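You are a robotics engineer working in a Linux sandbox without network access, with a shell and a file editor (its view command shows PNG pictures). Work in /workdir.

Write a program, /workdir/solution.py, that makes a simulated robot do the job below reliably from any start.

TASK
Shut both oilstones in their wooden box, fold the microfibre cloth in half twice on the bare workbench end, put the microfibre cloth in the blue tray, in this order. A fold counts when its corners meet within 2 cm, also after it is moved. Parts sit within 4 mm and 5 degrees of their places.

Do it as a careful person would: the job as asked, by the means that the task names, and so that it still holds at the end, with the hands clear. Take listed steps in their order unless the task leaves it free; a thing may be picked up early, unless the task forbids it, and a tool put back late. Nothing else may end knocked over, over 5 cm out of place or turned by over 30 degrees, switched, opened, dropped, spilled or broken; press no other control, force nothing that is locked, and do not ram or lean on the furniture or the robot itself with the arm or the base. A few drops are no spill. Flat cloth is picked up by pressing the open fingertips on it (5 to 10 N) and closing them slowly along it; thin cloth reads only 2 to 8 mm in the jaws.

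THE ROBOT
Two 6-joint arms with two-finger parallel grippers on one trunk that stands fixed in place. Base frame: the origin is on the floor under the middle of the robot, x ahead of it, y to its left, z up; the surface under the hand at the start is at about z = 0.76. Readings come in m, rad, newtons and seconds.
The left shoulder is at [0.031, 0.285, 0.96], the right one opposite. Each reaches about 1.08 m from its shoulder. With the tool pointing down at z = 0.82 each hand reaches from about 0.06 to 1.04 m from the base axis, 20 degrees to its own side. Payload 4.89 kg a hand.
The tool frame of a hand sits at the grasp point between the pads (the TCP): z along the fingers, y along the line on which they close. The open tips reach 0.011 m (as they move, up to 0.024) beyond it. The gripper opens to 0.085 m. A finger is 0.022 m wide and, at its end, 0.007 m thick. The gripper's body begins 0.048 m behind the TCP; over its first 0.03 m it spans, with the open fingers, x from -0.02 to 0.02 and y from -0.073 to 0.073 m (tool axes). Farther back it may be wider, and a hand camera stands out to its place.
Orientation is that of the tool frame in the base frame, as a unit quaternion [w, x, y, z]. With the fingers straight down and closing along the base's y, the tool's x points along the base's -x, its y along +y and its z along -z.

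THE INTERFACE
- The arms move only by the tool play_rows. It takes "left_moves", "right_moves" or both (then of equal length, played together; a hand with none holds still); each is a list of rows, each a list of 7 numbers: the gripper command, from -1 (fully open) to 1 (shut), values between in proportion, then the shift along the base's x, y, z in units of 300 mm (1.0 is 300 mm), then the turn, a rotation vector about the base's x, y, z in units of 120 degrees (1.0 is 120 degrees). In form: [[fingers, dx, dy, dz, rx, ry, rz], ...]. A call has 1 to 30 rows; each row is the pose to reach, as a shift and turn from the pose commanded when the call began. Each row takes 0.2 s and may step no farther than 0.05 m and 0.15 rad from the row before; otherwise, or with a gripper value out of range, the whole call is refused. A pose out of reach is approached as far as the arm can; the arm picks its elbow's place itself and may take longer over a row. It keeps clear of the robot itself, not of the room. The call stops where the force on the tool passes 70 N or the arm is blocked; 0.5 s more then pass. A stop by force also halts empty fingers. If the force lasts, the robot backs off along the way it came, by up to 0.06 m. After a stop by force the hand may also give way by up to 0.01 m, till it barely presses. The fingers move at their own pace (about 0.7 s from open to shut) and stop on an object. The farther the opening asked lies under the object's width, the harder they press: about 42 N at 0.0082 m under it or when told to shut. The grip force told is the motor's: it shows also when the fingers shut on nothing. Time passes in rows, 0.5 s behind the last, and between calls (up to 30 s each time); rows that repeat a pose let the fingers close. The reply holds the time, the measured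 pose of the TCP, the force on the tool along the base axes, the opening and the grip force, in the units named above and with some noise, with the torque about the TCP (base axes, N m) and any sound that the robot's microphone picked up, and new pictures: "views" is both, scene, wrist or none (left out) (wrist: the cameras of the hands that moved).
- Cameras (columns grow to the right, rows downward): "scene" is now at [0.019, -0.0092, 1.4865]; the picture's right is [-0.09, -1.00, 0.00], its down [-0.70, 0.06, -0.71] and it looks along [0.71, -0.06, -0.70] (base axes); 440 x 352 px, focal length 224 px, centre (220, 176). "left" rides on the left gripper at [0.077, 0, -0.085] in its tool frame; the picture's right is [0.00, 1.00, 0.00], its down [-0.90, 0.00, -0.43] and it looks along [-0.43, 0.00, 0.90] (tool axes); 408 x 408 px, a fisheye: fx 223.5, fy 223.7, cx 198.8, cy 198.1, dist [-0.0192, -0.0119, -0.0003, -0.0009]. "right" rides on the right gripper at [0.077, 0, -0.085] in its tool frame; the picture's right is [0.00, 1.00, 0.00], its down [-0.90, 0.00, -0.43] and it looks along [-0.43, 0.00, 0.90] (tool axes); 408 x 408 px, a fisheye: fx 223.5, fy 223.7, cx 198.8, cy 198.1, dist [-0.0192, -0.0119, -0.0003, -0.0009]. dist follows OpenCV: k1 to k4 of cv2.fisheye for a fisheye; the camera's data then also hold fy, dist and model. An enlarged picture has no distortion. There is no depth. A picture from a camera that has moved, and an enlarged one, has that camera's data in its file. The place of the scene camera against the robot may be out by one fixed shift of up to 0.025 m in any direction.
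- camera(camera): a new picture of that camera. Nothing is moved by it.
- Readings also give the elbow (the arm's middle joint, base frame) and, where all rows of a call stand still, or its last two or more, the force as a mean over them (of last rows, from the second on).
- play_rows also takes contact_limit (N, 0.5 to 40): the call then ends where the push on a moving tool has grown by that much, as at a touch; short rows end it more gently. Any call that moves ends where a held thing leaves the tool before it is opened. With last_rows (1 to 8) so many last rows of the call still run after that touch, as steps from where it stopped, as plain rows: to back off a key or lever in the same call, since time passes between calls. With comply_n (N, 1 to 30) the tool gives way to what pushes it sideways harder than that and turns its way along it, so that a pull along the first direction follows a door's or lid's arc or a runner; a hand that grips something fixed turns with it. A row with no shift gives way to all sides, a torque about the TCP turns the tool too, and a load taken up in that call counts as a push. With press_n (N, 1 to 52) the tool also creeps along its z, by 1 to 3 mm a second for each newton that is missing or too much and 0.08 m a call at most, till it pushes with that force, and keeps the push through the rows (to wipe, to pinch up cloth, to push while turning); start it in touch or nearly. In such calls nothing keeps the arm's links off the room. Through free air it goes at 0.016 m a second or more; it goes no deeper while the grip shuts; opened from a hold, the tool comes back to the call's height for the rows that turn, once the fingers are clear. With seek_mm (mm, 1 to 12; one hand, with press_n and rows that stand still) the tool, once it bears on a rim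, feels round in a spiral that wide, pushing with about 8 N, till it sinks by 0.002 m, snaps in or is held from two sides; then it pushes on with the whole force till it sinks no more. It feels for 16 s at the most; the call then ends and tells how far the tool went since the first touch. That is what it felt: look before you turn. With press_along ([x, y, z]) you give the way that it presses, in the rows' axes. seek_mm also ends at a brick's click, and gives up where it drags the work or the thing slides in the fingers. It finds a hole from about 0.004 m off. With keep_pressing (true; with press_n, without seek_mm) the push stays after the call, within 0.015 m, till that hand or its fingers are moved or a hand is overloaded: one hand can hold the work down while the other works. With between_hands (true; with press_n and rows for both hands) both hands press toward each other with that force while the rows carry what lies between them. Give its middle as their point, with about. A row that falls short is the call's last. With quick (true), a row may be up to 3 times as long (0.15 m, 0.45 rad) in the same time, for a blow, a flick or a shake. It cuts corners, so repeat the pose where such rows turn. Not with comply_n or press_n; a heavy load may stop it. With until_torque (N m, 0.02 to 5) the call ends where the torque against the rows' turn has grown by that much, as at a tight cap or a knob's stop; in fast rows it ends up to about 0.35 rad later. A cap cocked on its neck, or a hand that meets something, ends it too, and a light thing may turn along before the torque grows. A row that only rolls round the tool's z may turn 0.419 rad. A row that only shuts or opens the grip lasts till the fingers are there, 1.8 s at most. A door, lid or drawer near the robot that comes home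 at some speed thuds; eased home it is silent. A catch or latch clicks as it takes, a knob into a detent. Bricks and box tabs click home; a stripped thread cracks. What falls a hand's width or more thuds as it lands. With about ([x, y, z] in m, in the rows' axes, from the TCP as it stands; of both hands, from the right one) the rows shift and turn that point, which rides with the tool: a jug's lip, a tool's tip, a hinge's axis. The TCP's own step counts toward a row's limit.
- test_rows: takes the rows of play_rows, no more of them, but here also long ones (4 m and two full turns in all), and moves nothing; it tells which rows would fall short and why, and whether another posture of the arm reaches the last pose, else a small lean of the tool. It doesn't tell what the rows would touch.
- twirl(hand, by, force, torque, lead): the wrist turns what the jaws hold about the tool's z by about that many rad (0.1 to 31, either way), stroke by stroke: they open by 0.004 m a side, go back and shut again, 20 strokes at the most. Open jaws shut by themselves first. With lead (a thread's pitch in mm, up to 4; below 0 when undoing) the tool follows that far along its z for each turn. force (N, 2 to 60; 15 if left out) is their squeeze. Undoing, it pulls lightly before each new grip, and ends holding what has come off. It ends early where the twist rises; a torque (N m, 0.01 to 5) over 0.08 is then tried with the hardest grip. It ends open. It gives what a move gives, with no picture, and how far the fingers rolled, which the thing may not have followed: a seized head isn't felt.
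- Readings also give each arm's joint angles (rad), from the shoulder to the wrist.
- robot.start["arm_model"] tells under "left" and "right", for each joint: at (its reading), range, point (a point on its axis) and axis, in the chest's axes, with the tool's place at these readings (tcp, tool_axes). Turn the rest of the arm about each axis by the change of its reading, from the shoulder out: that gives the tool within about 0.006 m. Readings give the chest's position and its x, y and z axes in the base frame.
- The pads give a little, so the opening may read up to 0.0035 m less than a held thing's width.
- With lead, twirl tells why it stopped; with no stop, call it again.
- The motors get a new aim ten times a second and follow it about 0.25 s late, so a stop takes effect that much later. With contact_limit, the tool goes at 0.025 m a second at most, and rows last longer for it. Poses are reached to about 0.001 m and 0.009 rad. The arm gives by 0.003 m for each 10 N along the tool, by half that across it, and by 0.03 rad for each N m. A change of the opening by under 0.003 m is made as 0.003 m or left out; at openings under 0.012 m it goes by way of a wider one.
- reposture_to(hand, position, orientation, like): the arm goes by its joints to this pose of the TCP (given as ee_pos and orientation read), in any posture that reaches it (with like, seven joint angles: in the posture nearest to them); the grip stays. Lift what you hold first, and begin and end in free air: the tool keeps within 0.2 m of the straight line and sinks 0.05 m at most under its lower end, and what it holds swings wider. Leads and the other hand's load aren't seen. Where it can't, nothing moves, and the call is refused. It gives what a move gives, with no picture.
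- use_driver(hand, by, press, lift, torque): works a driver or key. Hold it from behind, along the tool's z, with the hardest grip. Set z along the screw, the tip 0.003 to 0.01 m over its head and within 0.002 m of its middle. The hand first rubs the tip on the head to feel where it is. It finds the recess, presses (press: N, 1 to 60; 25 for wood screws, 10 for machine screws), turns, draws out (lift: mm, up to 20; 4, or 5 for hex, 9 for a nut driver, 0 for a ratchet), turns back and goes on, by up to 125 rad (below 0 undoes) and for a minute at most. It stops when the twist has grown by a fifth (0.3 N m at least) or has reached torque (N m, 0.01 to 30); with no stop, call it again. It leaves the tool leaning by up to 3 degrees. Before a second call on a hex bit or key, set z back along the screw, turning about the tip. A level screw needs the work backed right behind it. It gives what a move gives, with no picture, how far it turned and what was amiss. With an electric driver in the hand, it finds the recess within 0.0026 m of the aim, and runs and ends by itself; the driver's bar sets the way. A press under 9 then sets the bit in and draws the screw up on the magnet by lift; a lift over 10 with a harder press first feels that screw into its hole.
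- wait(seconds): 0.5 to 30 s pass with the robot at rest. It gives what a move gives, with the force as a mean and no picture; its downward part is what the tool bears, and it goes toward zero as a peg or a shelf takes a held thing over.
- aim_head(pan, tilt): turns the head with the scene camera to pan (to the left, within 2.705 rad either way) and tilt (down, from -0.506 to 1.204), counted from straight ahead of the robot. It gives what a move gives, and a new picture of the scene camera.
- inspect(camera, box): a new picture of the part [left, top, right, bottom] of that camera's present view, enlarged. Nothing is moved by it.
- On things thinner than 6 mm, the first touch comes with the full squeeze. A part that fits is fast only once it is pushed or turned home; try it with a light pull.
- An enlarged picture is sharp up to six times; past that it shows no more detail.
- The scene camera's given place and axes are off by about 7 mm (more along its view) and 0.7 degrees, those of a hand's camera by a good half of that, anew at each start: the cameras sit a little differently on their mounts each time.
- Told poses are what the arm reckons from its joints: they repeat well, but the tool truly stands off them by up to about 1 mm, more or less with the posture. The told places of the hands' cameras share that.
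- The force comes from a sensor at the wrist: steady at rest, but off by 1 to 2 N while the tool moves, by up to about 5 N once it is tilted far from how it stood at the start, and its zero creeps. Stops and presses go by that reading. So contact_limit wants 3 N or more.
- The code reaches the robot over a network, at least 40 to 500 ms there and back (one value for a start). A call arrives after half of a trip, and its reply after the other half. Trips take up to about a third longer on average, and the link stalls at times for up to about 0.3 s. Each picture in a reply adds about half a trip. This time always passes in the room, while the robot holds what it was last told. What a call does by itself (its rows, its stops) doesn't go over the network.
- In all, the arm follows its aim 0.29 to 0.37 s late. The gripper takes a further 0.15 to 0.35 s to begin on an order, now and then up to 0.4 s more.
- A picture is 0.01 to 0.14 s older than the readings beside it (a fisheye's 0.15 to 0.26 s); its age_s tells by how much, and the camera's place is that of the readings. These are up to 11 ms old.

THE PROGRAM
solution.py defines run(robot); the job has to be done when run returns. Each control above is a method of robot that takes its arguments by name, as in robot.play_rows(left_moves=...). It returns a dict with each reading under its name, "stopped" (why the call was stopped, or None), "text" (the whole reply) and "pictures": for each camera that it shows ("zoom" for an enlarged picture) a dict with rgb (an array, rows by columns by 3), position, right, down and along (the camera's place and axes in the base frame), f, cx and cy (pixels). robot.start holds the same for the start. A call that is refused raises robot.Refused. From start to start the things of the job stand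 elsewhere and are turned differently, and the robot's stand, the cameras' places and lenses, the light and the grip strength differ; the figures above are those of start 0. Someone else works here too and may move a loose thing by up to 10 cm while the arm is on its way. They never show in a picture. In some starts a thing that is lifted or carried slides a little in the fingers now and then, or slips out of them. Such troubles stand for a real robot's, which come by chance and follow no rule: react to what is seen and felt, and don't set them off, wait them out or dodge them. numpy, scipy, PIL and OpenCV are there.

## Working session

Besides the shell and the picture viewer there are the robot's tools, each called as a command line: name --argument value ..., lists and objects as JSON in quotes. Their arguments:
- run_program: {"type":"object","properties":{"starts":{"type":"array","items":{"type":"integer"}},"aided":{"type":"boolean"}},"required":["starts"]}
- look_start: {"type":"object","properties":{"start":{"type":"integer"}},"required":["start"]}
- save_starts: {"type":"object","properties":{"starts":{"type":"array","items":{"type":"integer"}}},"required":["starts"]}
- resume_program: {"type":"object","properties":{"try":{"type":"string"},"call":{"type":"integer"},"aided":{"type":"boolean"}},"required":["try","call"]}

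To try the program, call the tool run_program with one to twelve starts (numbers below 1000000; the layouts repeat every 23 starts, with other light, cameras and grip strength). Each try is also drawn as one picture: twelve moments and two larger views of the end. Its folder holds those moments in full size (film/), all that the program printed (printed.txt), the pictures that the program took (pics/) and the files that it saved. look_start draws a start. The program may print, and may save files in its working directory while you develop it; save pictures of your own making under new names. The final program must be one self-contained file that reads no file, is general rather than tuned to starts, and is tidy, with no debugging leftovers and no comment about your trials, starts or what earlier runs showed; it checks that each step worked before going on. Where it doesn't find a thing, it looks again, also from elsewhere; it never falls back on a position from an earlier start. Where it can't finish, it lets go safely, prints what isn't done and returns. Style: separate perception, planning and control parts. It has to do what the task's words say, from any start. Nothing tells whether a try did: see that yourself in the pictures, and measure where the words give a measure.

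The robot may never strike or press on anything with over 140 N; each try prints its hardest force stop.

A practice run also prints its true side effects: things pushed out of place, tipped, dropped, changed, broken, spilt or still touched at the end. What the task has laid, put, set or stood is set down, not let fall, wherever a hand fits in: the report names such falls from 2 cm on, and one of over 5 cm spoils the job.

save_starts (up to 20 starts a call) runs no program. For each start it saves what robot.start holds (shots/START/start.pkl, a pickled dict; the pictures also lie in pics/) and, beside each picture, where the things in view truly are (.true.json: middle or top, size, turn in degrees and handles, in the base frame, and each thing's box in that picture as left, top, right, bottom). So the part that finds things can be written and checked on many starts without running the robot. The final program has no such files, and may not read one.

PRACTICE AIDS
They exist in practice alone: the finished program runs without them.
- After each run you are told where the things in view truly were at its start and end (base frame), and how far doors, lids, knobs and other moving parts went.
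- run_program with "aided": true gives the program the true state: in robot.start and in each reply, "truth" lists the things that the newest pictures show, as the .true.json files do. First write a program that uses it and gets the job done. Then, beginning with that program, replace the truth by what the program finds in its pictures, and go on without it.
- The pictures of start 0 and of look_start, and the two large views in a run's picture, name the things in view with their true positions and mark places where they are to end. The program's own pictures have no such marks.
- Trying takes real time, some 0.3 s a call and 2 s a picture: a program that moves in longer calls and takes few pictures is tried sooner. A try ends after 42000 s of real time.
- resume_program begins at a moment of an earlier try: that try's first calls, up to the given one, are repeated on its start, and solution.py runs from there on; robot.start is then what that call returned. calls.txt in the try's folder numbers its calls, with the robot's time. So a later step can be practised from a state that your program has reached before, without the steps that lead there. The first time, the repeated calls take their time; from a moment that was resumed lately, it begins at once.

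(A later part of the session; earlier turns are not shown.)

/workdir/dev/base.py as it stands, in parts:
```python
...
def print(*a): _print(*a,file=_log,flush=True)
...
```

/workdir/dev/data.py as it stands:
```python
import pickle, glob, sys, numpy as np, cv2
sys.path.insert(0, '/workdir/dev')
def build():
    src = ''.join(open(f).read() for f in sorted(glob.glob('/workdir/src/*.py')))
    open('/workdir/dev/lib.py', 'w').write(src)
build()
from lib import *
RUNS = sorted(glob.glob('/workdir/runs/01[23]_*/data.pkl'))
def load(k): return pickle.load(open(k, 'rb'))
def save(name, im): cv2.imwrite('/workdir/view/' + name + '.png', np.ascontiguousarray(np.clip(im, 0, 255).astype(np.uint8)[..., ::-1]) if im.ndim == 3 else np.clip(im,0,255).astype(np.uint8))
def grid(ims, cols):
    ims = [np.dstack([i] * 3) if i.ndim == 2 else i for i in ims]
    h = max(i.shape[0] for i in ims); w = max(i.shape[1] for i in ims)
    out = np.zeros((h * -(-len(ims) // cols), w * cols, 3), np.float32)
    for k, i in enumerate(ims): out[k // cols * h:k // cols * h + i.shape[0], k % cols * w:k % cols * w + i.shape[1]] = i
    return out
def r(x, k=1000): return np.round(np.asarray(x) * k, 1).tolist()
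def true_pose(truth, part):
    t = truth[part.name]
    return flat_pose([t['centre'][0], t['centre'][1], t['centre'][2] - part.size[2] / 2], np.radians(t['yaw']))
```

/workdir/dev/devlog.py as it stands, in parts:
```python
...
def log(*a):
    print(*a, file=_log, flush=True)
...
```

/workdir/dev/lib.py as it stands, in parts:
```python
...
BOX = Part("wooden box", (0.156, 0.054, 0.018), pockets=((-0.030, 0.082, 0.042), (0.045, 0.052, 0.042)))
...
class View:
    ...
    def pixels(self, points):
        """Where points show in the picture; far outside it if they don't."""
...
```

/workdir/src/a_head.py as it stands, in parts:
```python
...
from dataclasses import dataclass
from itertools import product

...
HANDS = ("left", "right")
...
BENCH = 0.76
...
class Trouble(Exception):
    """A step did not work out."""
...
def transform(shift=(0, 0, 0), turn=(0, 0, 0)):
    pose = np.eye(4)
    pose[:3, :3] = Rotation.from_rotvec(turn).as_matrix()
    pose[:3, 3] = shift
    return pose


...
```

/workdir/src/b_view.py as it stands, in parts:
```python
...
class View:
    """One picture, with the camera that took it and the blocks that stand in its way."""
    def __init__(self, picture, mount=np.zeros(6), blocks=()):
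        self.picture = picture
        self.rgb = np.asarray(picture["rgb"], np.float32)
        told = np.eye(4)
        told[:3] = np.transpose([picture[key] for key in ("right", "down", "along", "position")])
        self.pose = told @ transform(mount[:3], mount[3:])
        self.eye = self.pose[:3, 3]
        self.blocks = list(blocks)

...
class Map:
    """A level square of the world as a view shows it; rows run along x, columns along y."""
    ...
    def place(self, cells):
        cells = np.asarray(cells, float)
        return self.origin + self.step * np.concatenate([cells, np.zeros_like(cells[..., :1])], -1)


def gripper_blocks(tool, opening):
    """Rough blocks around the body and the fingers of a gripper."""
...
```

View /workdir/view/m.png

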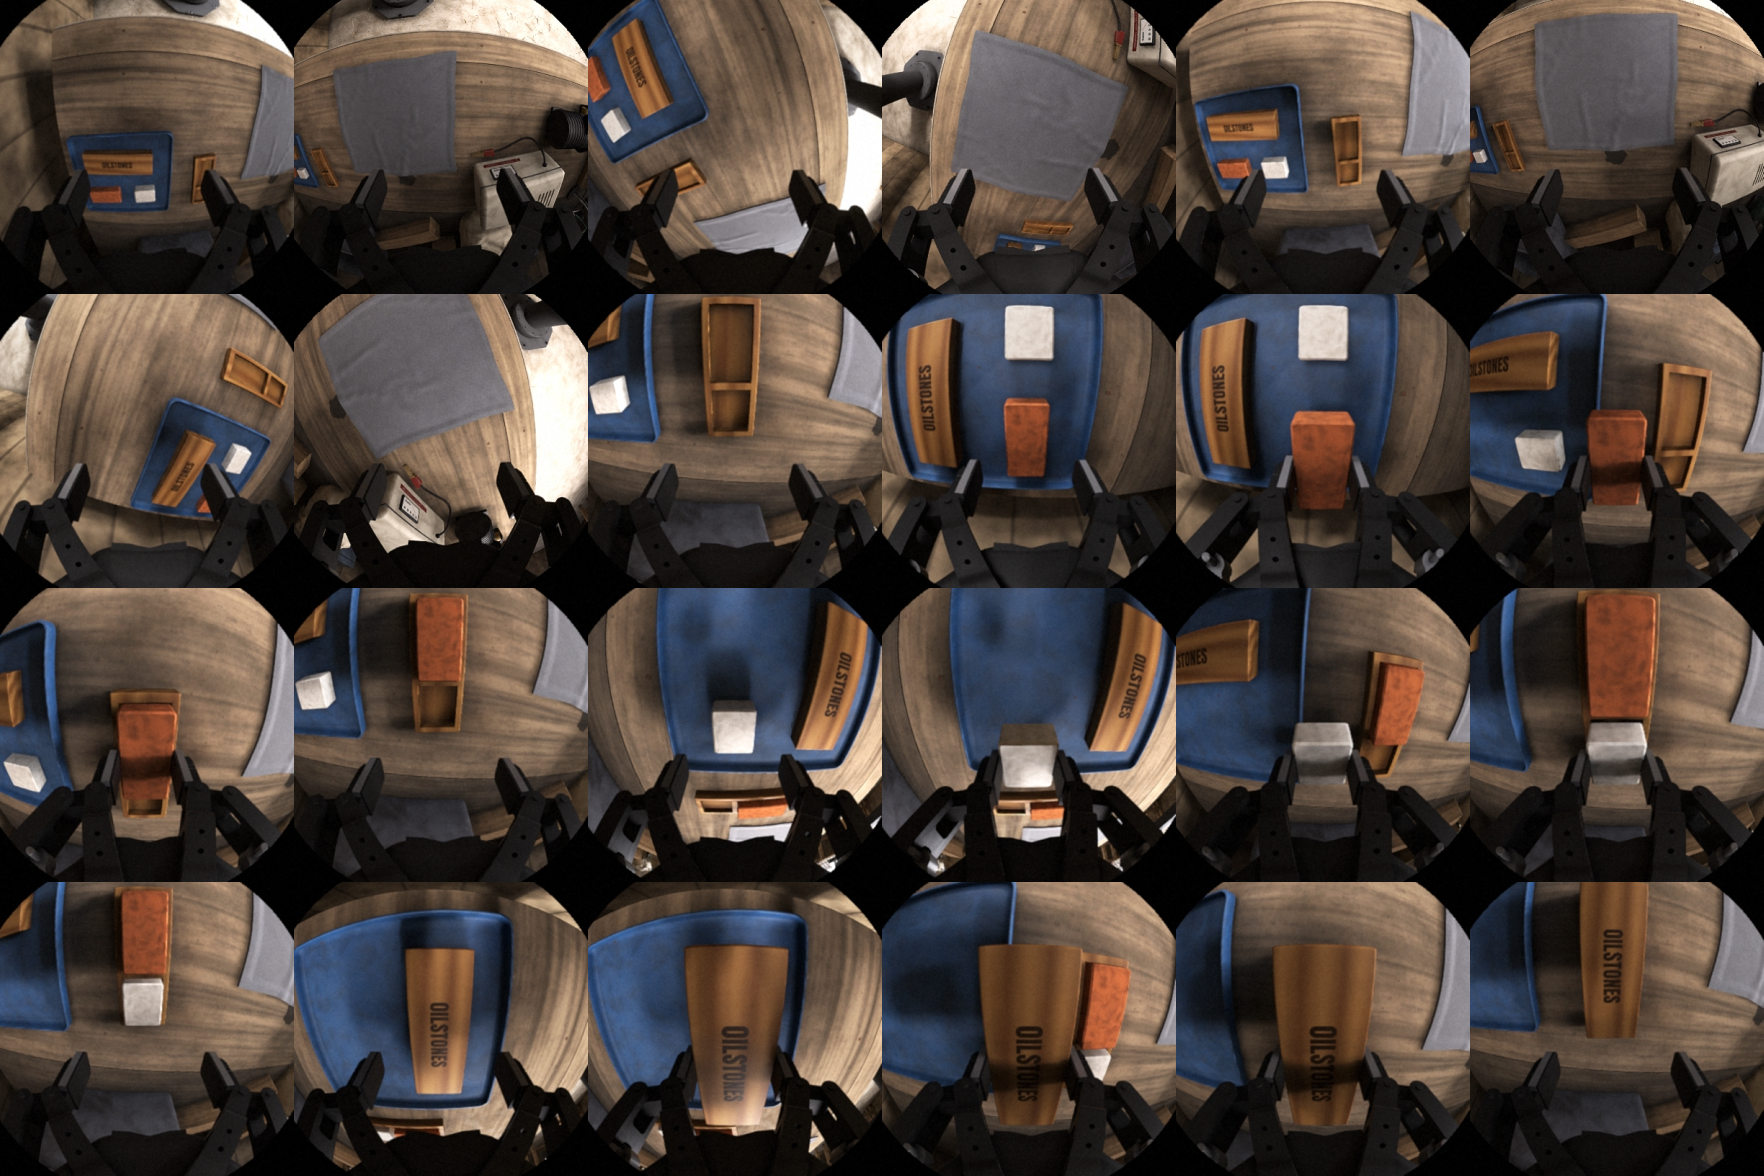

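```bash
cd /workdir; cat > src/c_calib.py <<'EOF'
def grain(area):
    """The fine pattern of a map, freed from light and shade."""
    grey = np.log(area.rgb.mean(-1) + 8.0)
    fine = cv2.GaussianBlur(grey, (0, 0), 1.0) - cv2.GaussianBlur(grey, (0, 0), 4.0)
    return fine / np.sqrt(cv2.GaussianBlur(fine ** 2, (0, 0), 8.0) + 1e-4)


def peak_of(scores):
    """The top of a grid of scores, between the cells, and its sharpness as a matrix; None at the border."""
    i, j = np.unravel_index(scores.argmax(), scores.shape)
    if min(i, j) < 1 or max(i, j) > len(scores) - 2:
        return None
    near = scores[i - 1:i + 2, j - 1:j + 2]
    slope = np.array([near[2, 1] - near[0, 1], near[1, 2] - near[1, 0]]) / 2
    mixed = (near[0, 0] + near[2, 2] - near[0, 2] - near[2, 0]) / 4
    bend = -np.array([[np.diff(near[:, 1], 2)[0], mixed], [mixed, np.diff(near[1], 2)[0]]])
    if np.linalg.eigvalsh(bend)[0] < 1e-3:
        return None
    return np.array([i, j]) + np.linalg.solve(bend, slope), np.linalg.cholesky(bend).T


def matching_spots(first, second, reach, half=16):
    """Spots where two maps of the bare bench show the same grain: (in one, in the other, weight)."""
    patterns = grain(first), grain(second)
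    usable = cv2.erode((bare_wood(first) & bare_wood(second)).astype(np.uint8), np.ones((2 * half + 1,) * 2))
    far = half + reach
    for i, j in product(range(far, len(usable) - far, half), repeat=2):
        if usable[i, j]:
            scores = cv2.matchTemplate(patterns[1][i - far:i + far + 1, j - far:j + far + 1],
                                       patterns[0][i - half:i + half + 1, j - half:j + half + 1], cv2.TM_CCOEFF_NORMED)
            peak = peak_of(scores) if scores.max() > 0.6 else None
            if peak:
                yield first.place((i, j)), second.place(peak[0] + (i, j) - reach), peak[1]


def calibrate(views):
    """How a hand's camera truly sits: the correction that makes its views of the bench agree."""
    mount = np.zeros(6)
    centre = np.mean([view.eye for view in views], axis=0)
    for step, reach in ((0.002, 10), (0.0012, 4)):
        views = [View(view.picture, mount, view.blocks) for view in views]
        maps = [Map(view, centre, BENCH, 0.55, step) for view in views]
        pairs, rays, weights = [], [], []
        for a, b in combinations(range(len(views)), 2):
            for here, there, weight in matching_spots(maps[a], maps[b], reach):
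                pairs.append((a, b))
                rays.append([(spot - views[k].eye) @ views[k].pose[:3, :3] for k, spot in ((a, here), (b, there))])
                weights.append(weight)
        if len(pairs) < 20:
            raise Trouble("the bench shows too little grain to check the camera by")
        rays, weights, told = np.array(rays), np.array(weights), np.array([view.told for view in views])[np.array(pairs)]

        def misses(guess):
            poses = told @ transform(guess[:3], guess[3:])
            eyes, ways = poses[..., :3, 3], np.einsum("...ij,...j", poses[..., :3, :3], rays)
            spots = eyes + ways * (BENCH - eyes[..., 2:]) / ways[..., 2:]
            apart = np.einsum("...ij,...j", weights, (spots[:, 0] - spots[:, 1])[:, :2])
            return np.append(apart / 0.0002, guess / np.repeat([0.01, 0.02], 3))

        for loss in ("soft_l1", "cauchy"):
            res = least_squares(misses, mount, loss=loss, x_scale=0.001); mount = res.x
        calibrate.info = len(pairs), np.median(abs(res.fun))
    return mount


def chroma(rgb):
    """How far a colour leans from blue to red, whatever the light's strength."""
    return np.log((rgb[..., 0] + 4.0) / (rgb[..., 2] + 4.0))


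def bare_wood(area):
    tint = cv2.GaussianBlur(chroma(area.rgb), (0, 0), 1.5)
    return area.seen & (tint > 0.13) & (tint < 0.85)


EOF
sed -i 's/from itertools import product/from itertools import combinations, product/' src/a_head.py
python3 - <<'EOF'
import re
s=open('/workdir/src/b_view.py').read()
s=s.replace('''        told = np.eye(4)
        told[:3] = np.transpose([picture[key] for key in ("right", "down", "along", "position")])
        self.pose = told @ transform(mount[:3], mount[3:])''','''        self.told = np.eye(4)
        self.told[:3] = np.transpose([picture[key] for key in ("right", "down", "along", "position")])
        self.pose = self.told @ transform(mount[:3], mount[3:])''')
open('/workdir/src/b_view.py','w').write(s)
EOF
cat > dev/t_cal.py <<'EOF'
from data import *
import time
M = {}; ims = []
for k in RUNS:
    D = load(k)
    for cam in HANDS:
        V = [View(d['picture'], blocks=gripper_blocks(d['tool'], d['width'])) for d in D if d['tag'] == 'cal' and d['cam'] == cam]
        t = time.time()
        try: m = calibrate(V)
        except Trouble as e: print(k, cam, e); m = np.zeros(6)
        M[k, cam] = m
        print(k[14:-9], cam, r(m), calibrate.info, round(time.time() - t, 1))
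        if cam == 'right':
            a = Map(View(V[0].picture, m, V[0].blocks), np.mean([v.eye for v in V], 0), BENCH, .55, .002)
            ims += [a.rgb * (0.4 + 0.6 * a.seen[..., None]), (128 + 40 * grain(a)) * (0.4 + .6 * bare_wood(a))]
pickle.dump(M, open('mounts.pkl', 'wb')); save('m', grid(ims, 6))
EOF
cd dev; python3 t_cal.py; python3 -c "
from data import *
p=load(RUNS[0])[0]['picture']; print({k:v for k,v in p.items() if k!='rgb'})"
```

```text
012_start11 left [0.4, 5.8, -1.5, 8.5, 1.9, -1.4] (561, np.float64(0.32271119129614817)) 1.3
012_start11 right [3.8, 4.0, -3.4, -11.9, -5.1, -9.7] (470, np.float64(0.31905018077728825)) 1.1
012_start4 left [-0.5, -3.7, -2.2, -8.7, -4.6, 0.3] (491, np.float64(0.2830948499158251)) 1.1
012_start4 right [4.8, -1.8, -3.0, -0.5, -5.6, -0.9] (593, np.float64(0.29337196201001176)) 1.2
013_start0 left [-1.3, 2.8, 4.1, -0.4, 3.3, -1.3] (650, np.float64(0.2772671050414426)) 1.2
013_start0 right [-1.1, -0.7, -1.4, 10.0, -11.9, 2.4] (365, np.float64(0.2880780277887347)) 1.0
013_start14 left [-2.1, 1.5, 4.9, -2.8, -10.7, 7.7] (499, np.float64(0.24386369116071838)) 1.1
013_start14 right [-2.8, 0.7, 6.2, 1.6, 4.9, -1.8] (955, np.float64(0.3760134131531292)) 1.3
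/workdir/runs/013_start16/data.pkl left the bench shows too little grain to check the camera by
013_start16 left [0.0, 0.0, 0.0, 0.0, 0.0, 0.0] (955, np.float64(0.3760134131531292)) 0.2
013_start16 right [-1.6, 2.6, 0.9, 6.3, 2.1, 1.0] (743, np.float64(0.27409083677117274)) 1.2
013_start18 left [-4.0, 2.7, 2.4, -5.0, 6.2, -1.9] (559, np.float64(0.38815802647437214)) 1.1
013_start18 right [-4.2, 4.0, -7.1, -4.3, -3.2, -0.9] (510, np.float64(0.22330131587302374)) 1.1
013_start28 left [-3.7, 5.0, 4.6, 6.7, -1.6, 5.9] (391, np.float64(0.2823309581987353)) 1.1
013_start28 right [-1.3, 0.5, -1.5, 4.7, -5.0, 0.2] (538, np.float64(0.27353358174855524)) 1.2
/workdir/runs/013_start36/data.pkl left the bench shows too little grain to check the camera by
013_start36 left [0.0, 0.0, 0.0, 0.0, 0.0, 0.0] (538, np.float64(0.27353358174855524)) 0.2
013_start36 right [1.7, -0.0, 2.4, 8.5, 1.0, -1.1] (386, np.float64(0.26010226260102715)) 1.1
013_start44 left [5.3, -1.8, -9.8, 1.0, 2.5, 1.5] (391, np.float64(0.28163961107343116)) 1.1
013_start44 right [1.1, -0.2, -2.0, 4.4, 0.9, 0.1] (614, np.float64(0.22494938818356358)) 1.1
013_start49 left [2.4, 0.9, 2.2, -0.9, 8.2, -5.8] (655, np.float64(0.2510129304276333)) 1.1
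013_start49 right [1.1, 2.2, -3.5, 1.6, -3.3, 6.2] (367, np.float64(0.2588557098252505)) 1.1
{'position': array([ 0.6383, -0.2669,  1.0846]), 'right': array([-0.0011,  1.    , -0.0014]), 'down': array([0.9033, 0.0017, 0.4291]), 'along': array([ 4.291e-01, -8.000e-04, -9.033e-01]), 'f': 223.5, 'cx': 198.8, 'cy': 198.1, 'fy': 223.7, 'dist': array([-0.0192, -0.0119, -0.0003, -0.0009]), 'model': 'fisheye', 'age_s': 0.226}
```

View /workdir/view/m.png

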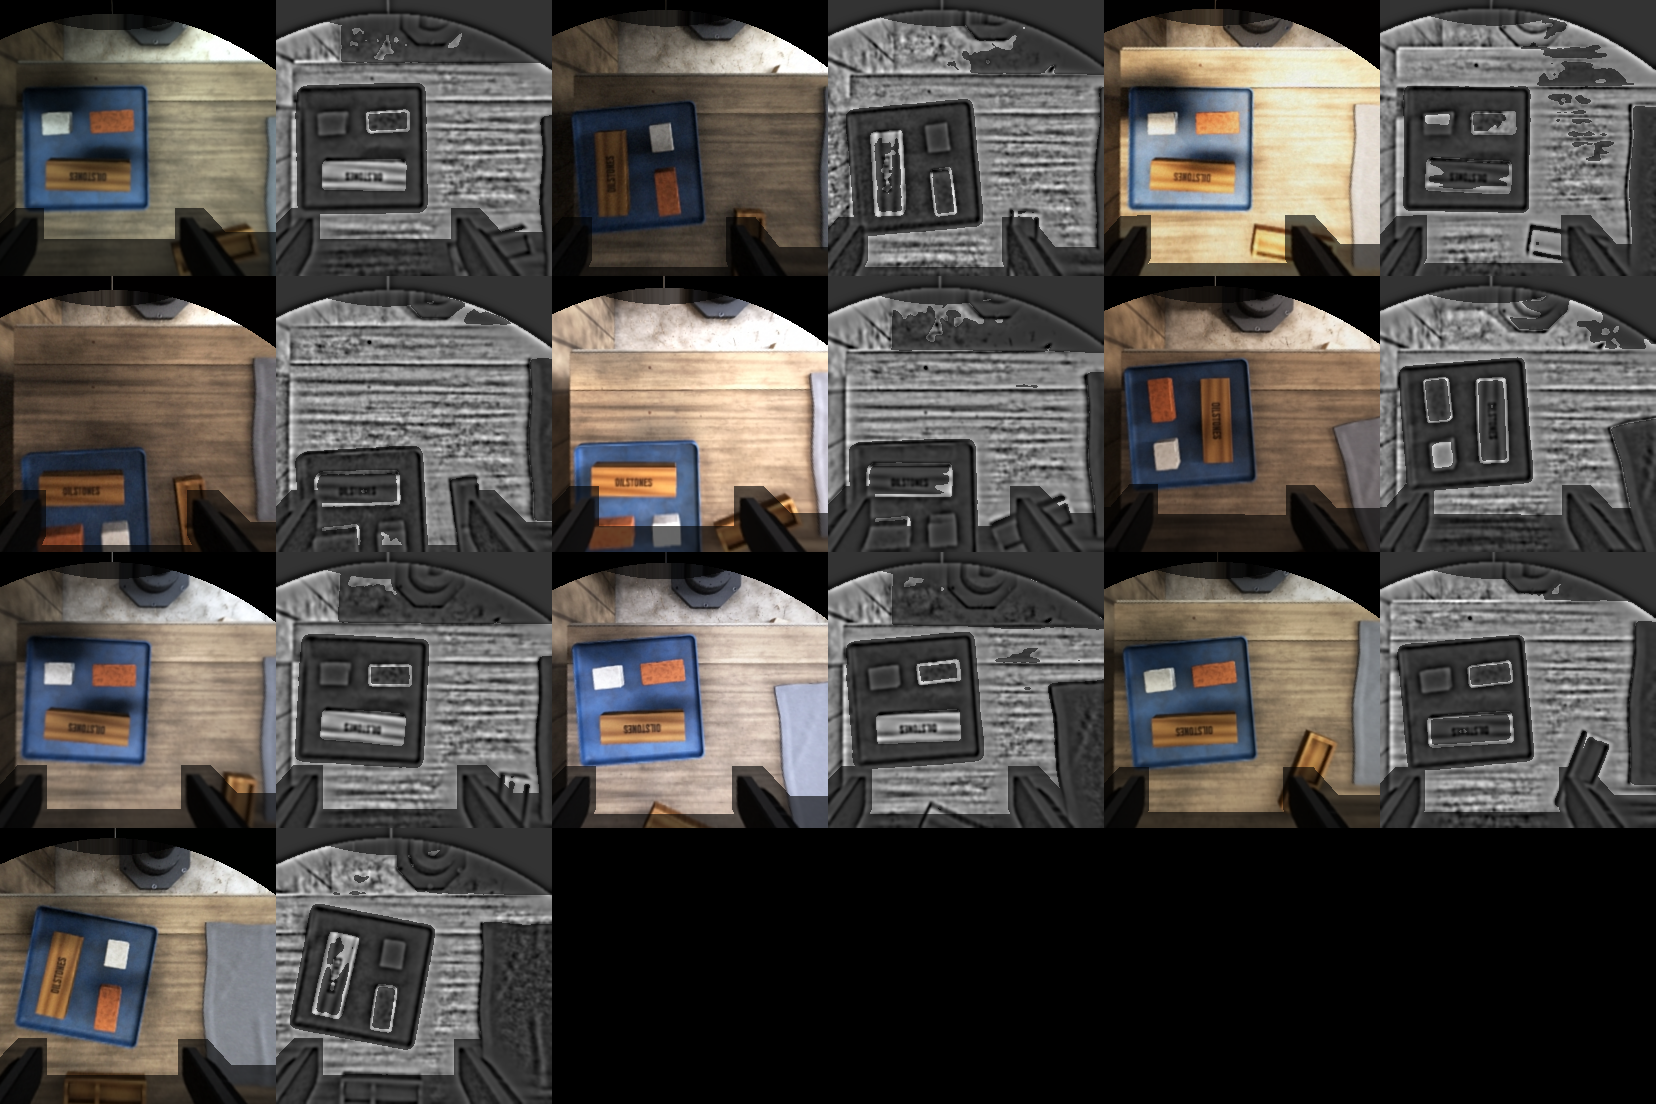

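```bash
cd /workdir/dev; cat > v2.py <<'EOF'
from data import *
M = pickle.load(open('mounts.pkl','rb')); ims = []
for k in RUNS:
    D = load(k)
    d = [d for d in D if d['tag'] == 'cal' and d['cam'] == 'left'][2]
    v = View(d['picture'], M[k,'left'], gripper_blocks(d['tool'], d['width']))
    c = d['truth']['microfibre cloth']['centre']
    a = Map(v, c, BENCH, .55, .002)
    t = cv2.GaussianBlur(chroma(a.rgb), (0,0), 1.0)
    print(k[14:-9], 'cloth', a.rgb[110:160,110:160].mean((0,1)).round(), np.median(t[80:200,80:200]).round(2), 'wood', np.percentile(t[60:220, 10:40],[5,50,95]).round(2), a.rgb[60:220,10:40].mean((0,1)).round())
    ims += [a.rgb * (0.4 + 0.6 * a.seen[..., None]), 128 + 250*(t - np.median(t[80:200,80:200]))]
save('m', grid(ims, 6))
EOF
python3 v2.py
```

```text
012_start11 cloth [64. 66. 68.] -0.06 wood [0.31 0.34 0.89] [93. 78. 60.]
012_start4 cloth [58. 61. 65.] -0.11 wood [0.29 0.31 0.34] [72. 63. 52.]
013_start0 cloth [203. 190. 182.] 0.1 wood [0.17 0.39 1.02] [226. 197. 151.]
013_start14 cloth [88. 84. 87.] 0.01 wood [0.43 0.45 0.49] [104.  82.  64.]
013_start16 cloth [160. 164. 185.] -0.14 wood [0.25 0.3  0.95] [191. 161. 132.]
013_start18 cloth [118. 110. 111.] 0.06 wood [0.47 0.49 1.11] [123.  93.  69.]
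013_start28 cloth [123. 130. 145.] -0.16 wood [0.   0.26 0.81] [164. 139. 112.]
013_start36 cloth [148. 161. 190.] -0.24 wood [0.12 0.15 0.17] [158. 145. 136.]
013_start44 cloth [113. 123. 134.] -0.17 wood [0.28 0.3  0.87] [138. 120.  94.]
013_start49 cloth [161. 165. 175.] -0.08 wood [0.   0.32 0.36] [129. 113.  93.]
```

View /workdir/view/m.png

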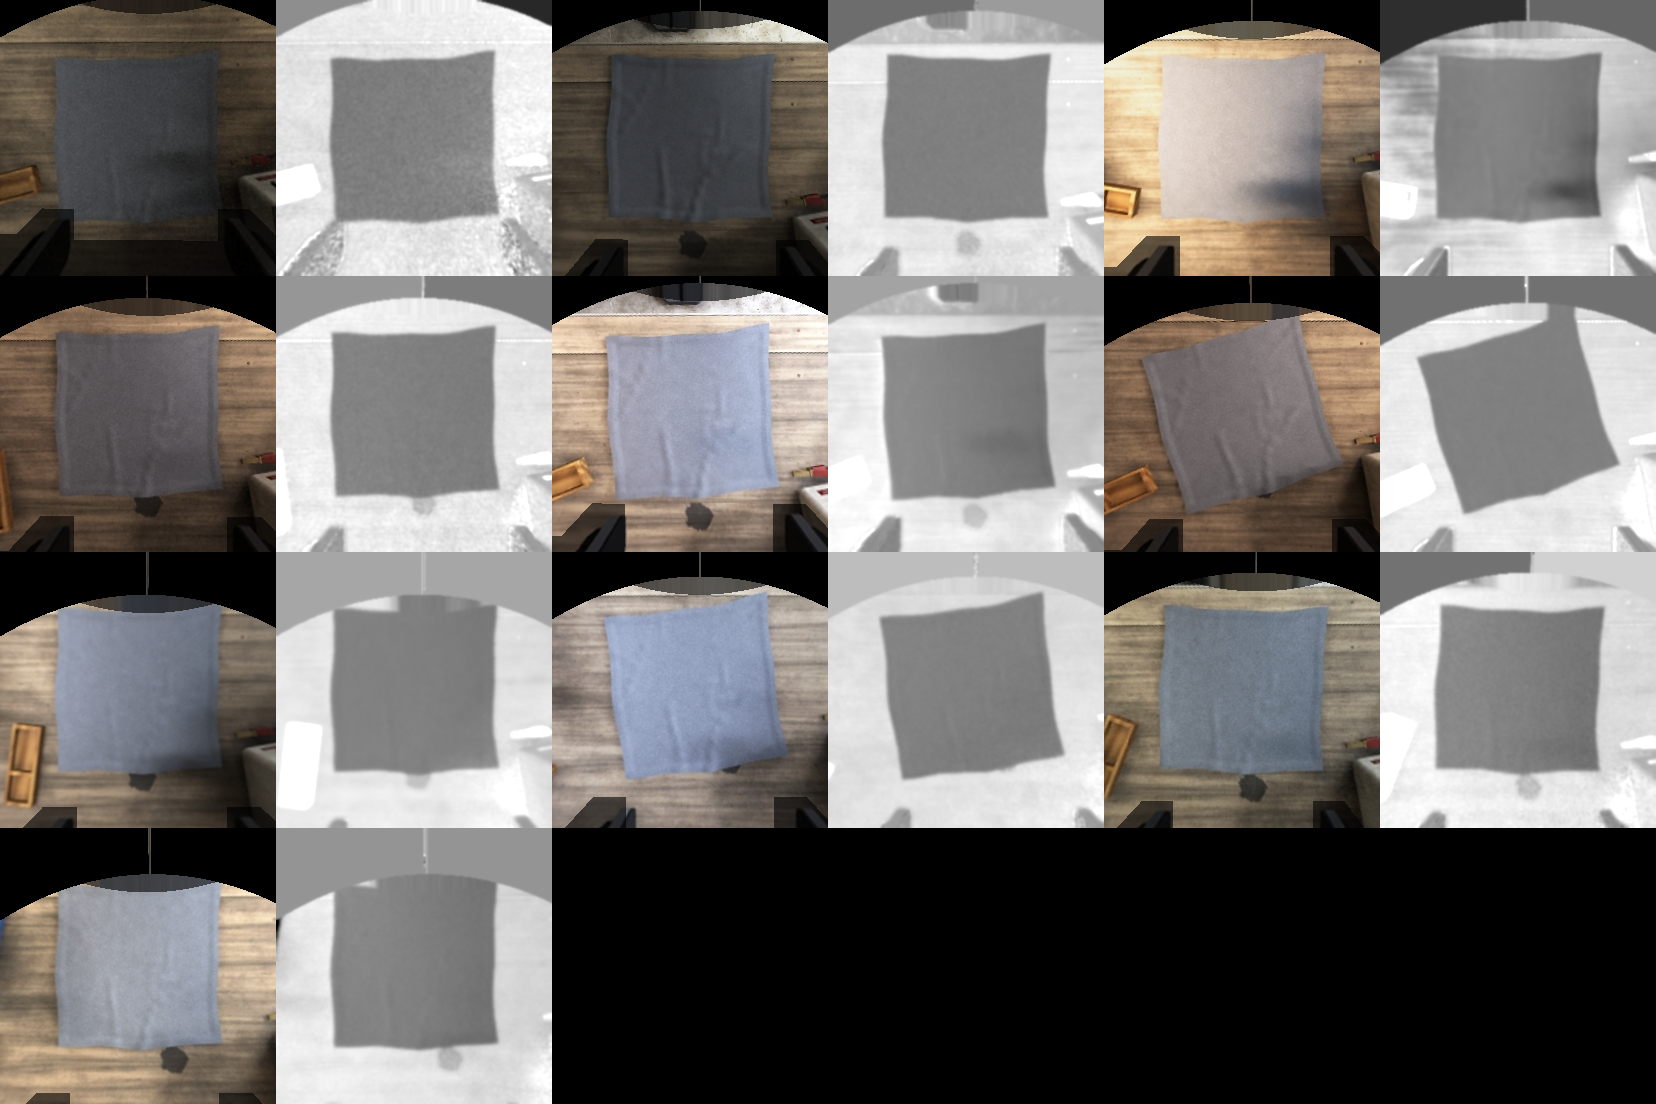

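```bash
cd /workdir/dev; cat > v3.py <<'EOF'
from data import *
M = pickle.load(open('mounts.pkl','rb')); ims = []
for k in [RUNS[i] for i in (2,3,5)]:
    D = load(k)
    for tag in ['box','side long oilstone','side short oilstone', 'side wooden lid']:
        d = [d for d in D if d['tag'] == tag]
        if not d: continue
        im = d[0]['picture']['rgb']
        x0 = 100
        if tag!='box':
            v = View(d[0]['picture']); u = v.pixels(true_pose(d[0]['truth'], BOX)[:3,3])[0]; x0 = 140 if u>200 else 50
        y0 = 0 if tag=='box' else 80
        ims.append(cv2.resize(im[y0:y0+230, x0:x0+220], None, fx=2, fy=2, interpolation=cv2.INTER_CUBIC))
save('m', grid(ims, 4))
for k in RUNS:
    D = load(k); o=[]
    for d in D:
        if d['cam']!='right': continue
        v = View(d['picture'], M[k,'right'], gripper_blocks(d['tool'], d['width']))
        a = Map(v, (0.75,-0.08), BENCH, .3, .004)
        t = chroma(a.rgb)[a.seen]
        if len(t)>500: o.append(int(100*np.percentile(t,60)))
    print(k[14:-9], o)
EOF
python3 v3.py
```

```text
012_start11 [22, 21, 21, 19, 24, 16, 67, 22, 22, 24, 21, 19, 24, 22, 20, 24]
012_start4 [29, 29, 29, 29, 32, 28, 28, 29, 30, 32, 29, 29, 29, 36, 32, 27, 27, 30, 31, 33]
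013_start0 [24, 40, 40, 33, 41, 32, 46, 41, 40, 42, 47, 41, 50, 46, 42]
013_start14 [39, 39, 38, 39, 40, 39, 39, 41, 40, 43, 41, 40, 40, 42]
013_start16 [25, 28, 25, 29, 28, 27, 27, 29, 26, 29, 29, 29, 28, 29]
013_start18 [43, 44, 45, 43, 45, 45, 45, 45, 41, 41, 44, 45, 45, 42, 43, 46, 45, 45]
013_start28 [24, 23, 24, 21, 30, 26, 26, 31, 26, 31, 31, 27, 28, 34]
013_start36 [14, 17, 18, 15, 15, 16, 17, 14, 15, 15, 17, 15, 17, 15, 15]
013_start44 [35, 32, 32, 32, 33, 32, 82, 33, 32, 34, 32, 33, 33, 35, 32, 34]
013_start49 [25, 30, 28, 29, 29, 25, 25, 29, -5, -5, 29, 25, 25, 29]
```

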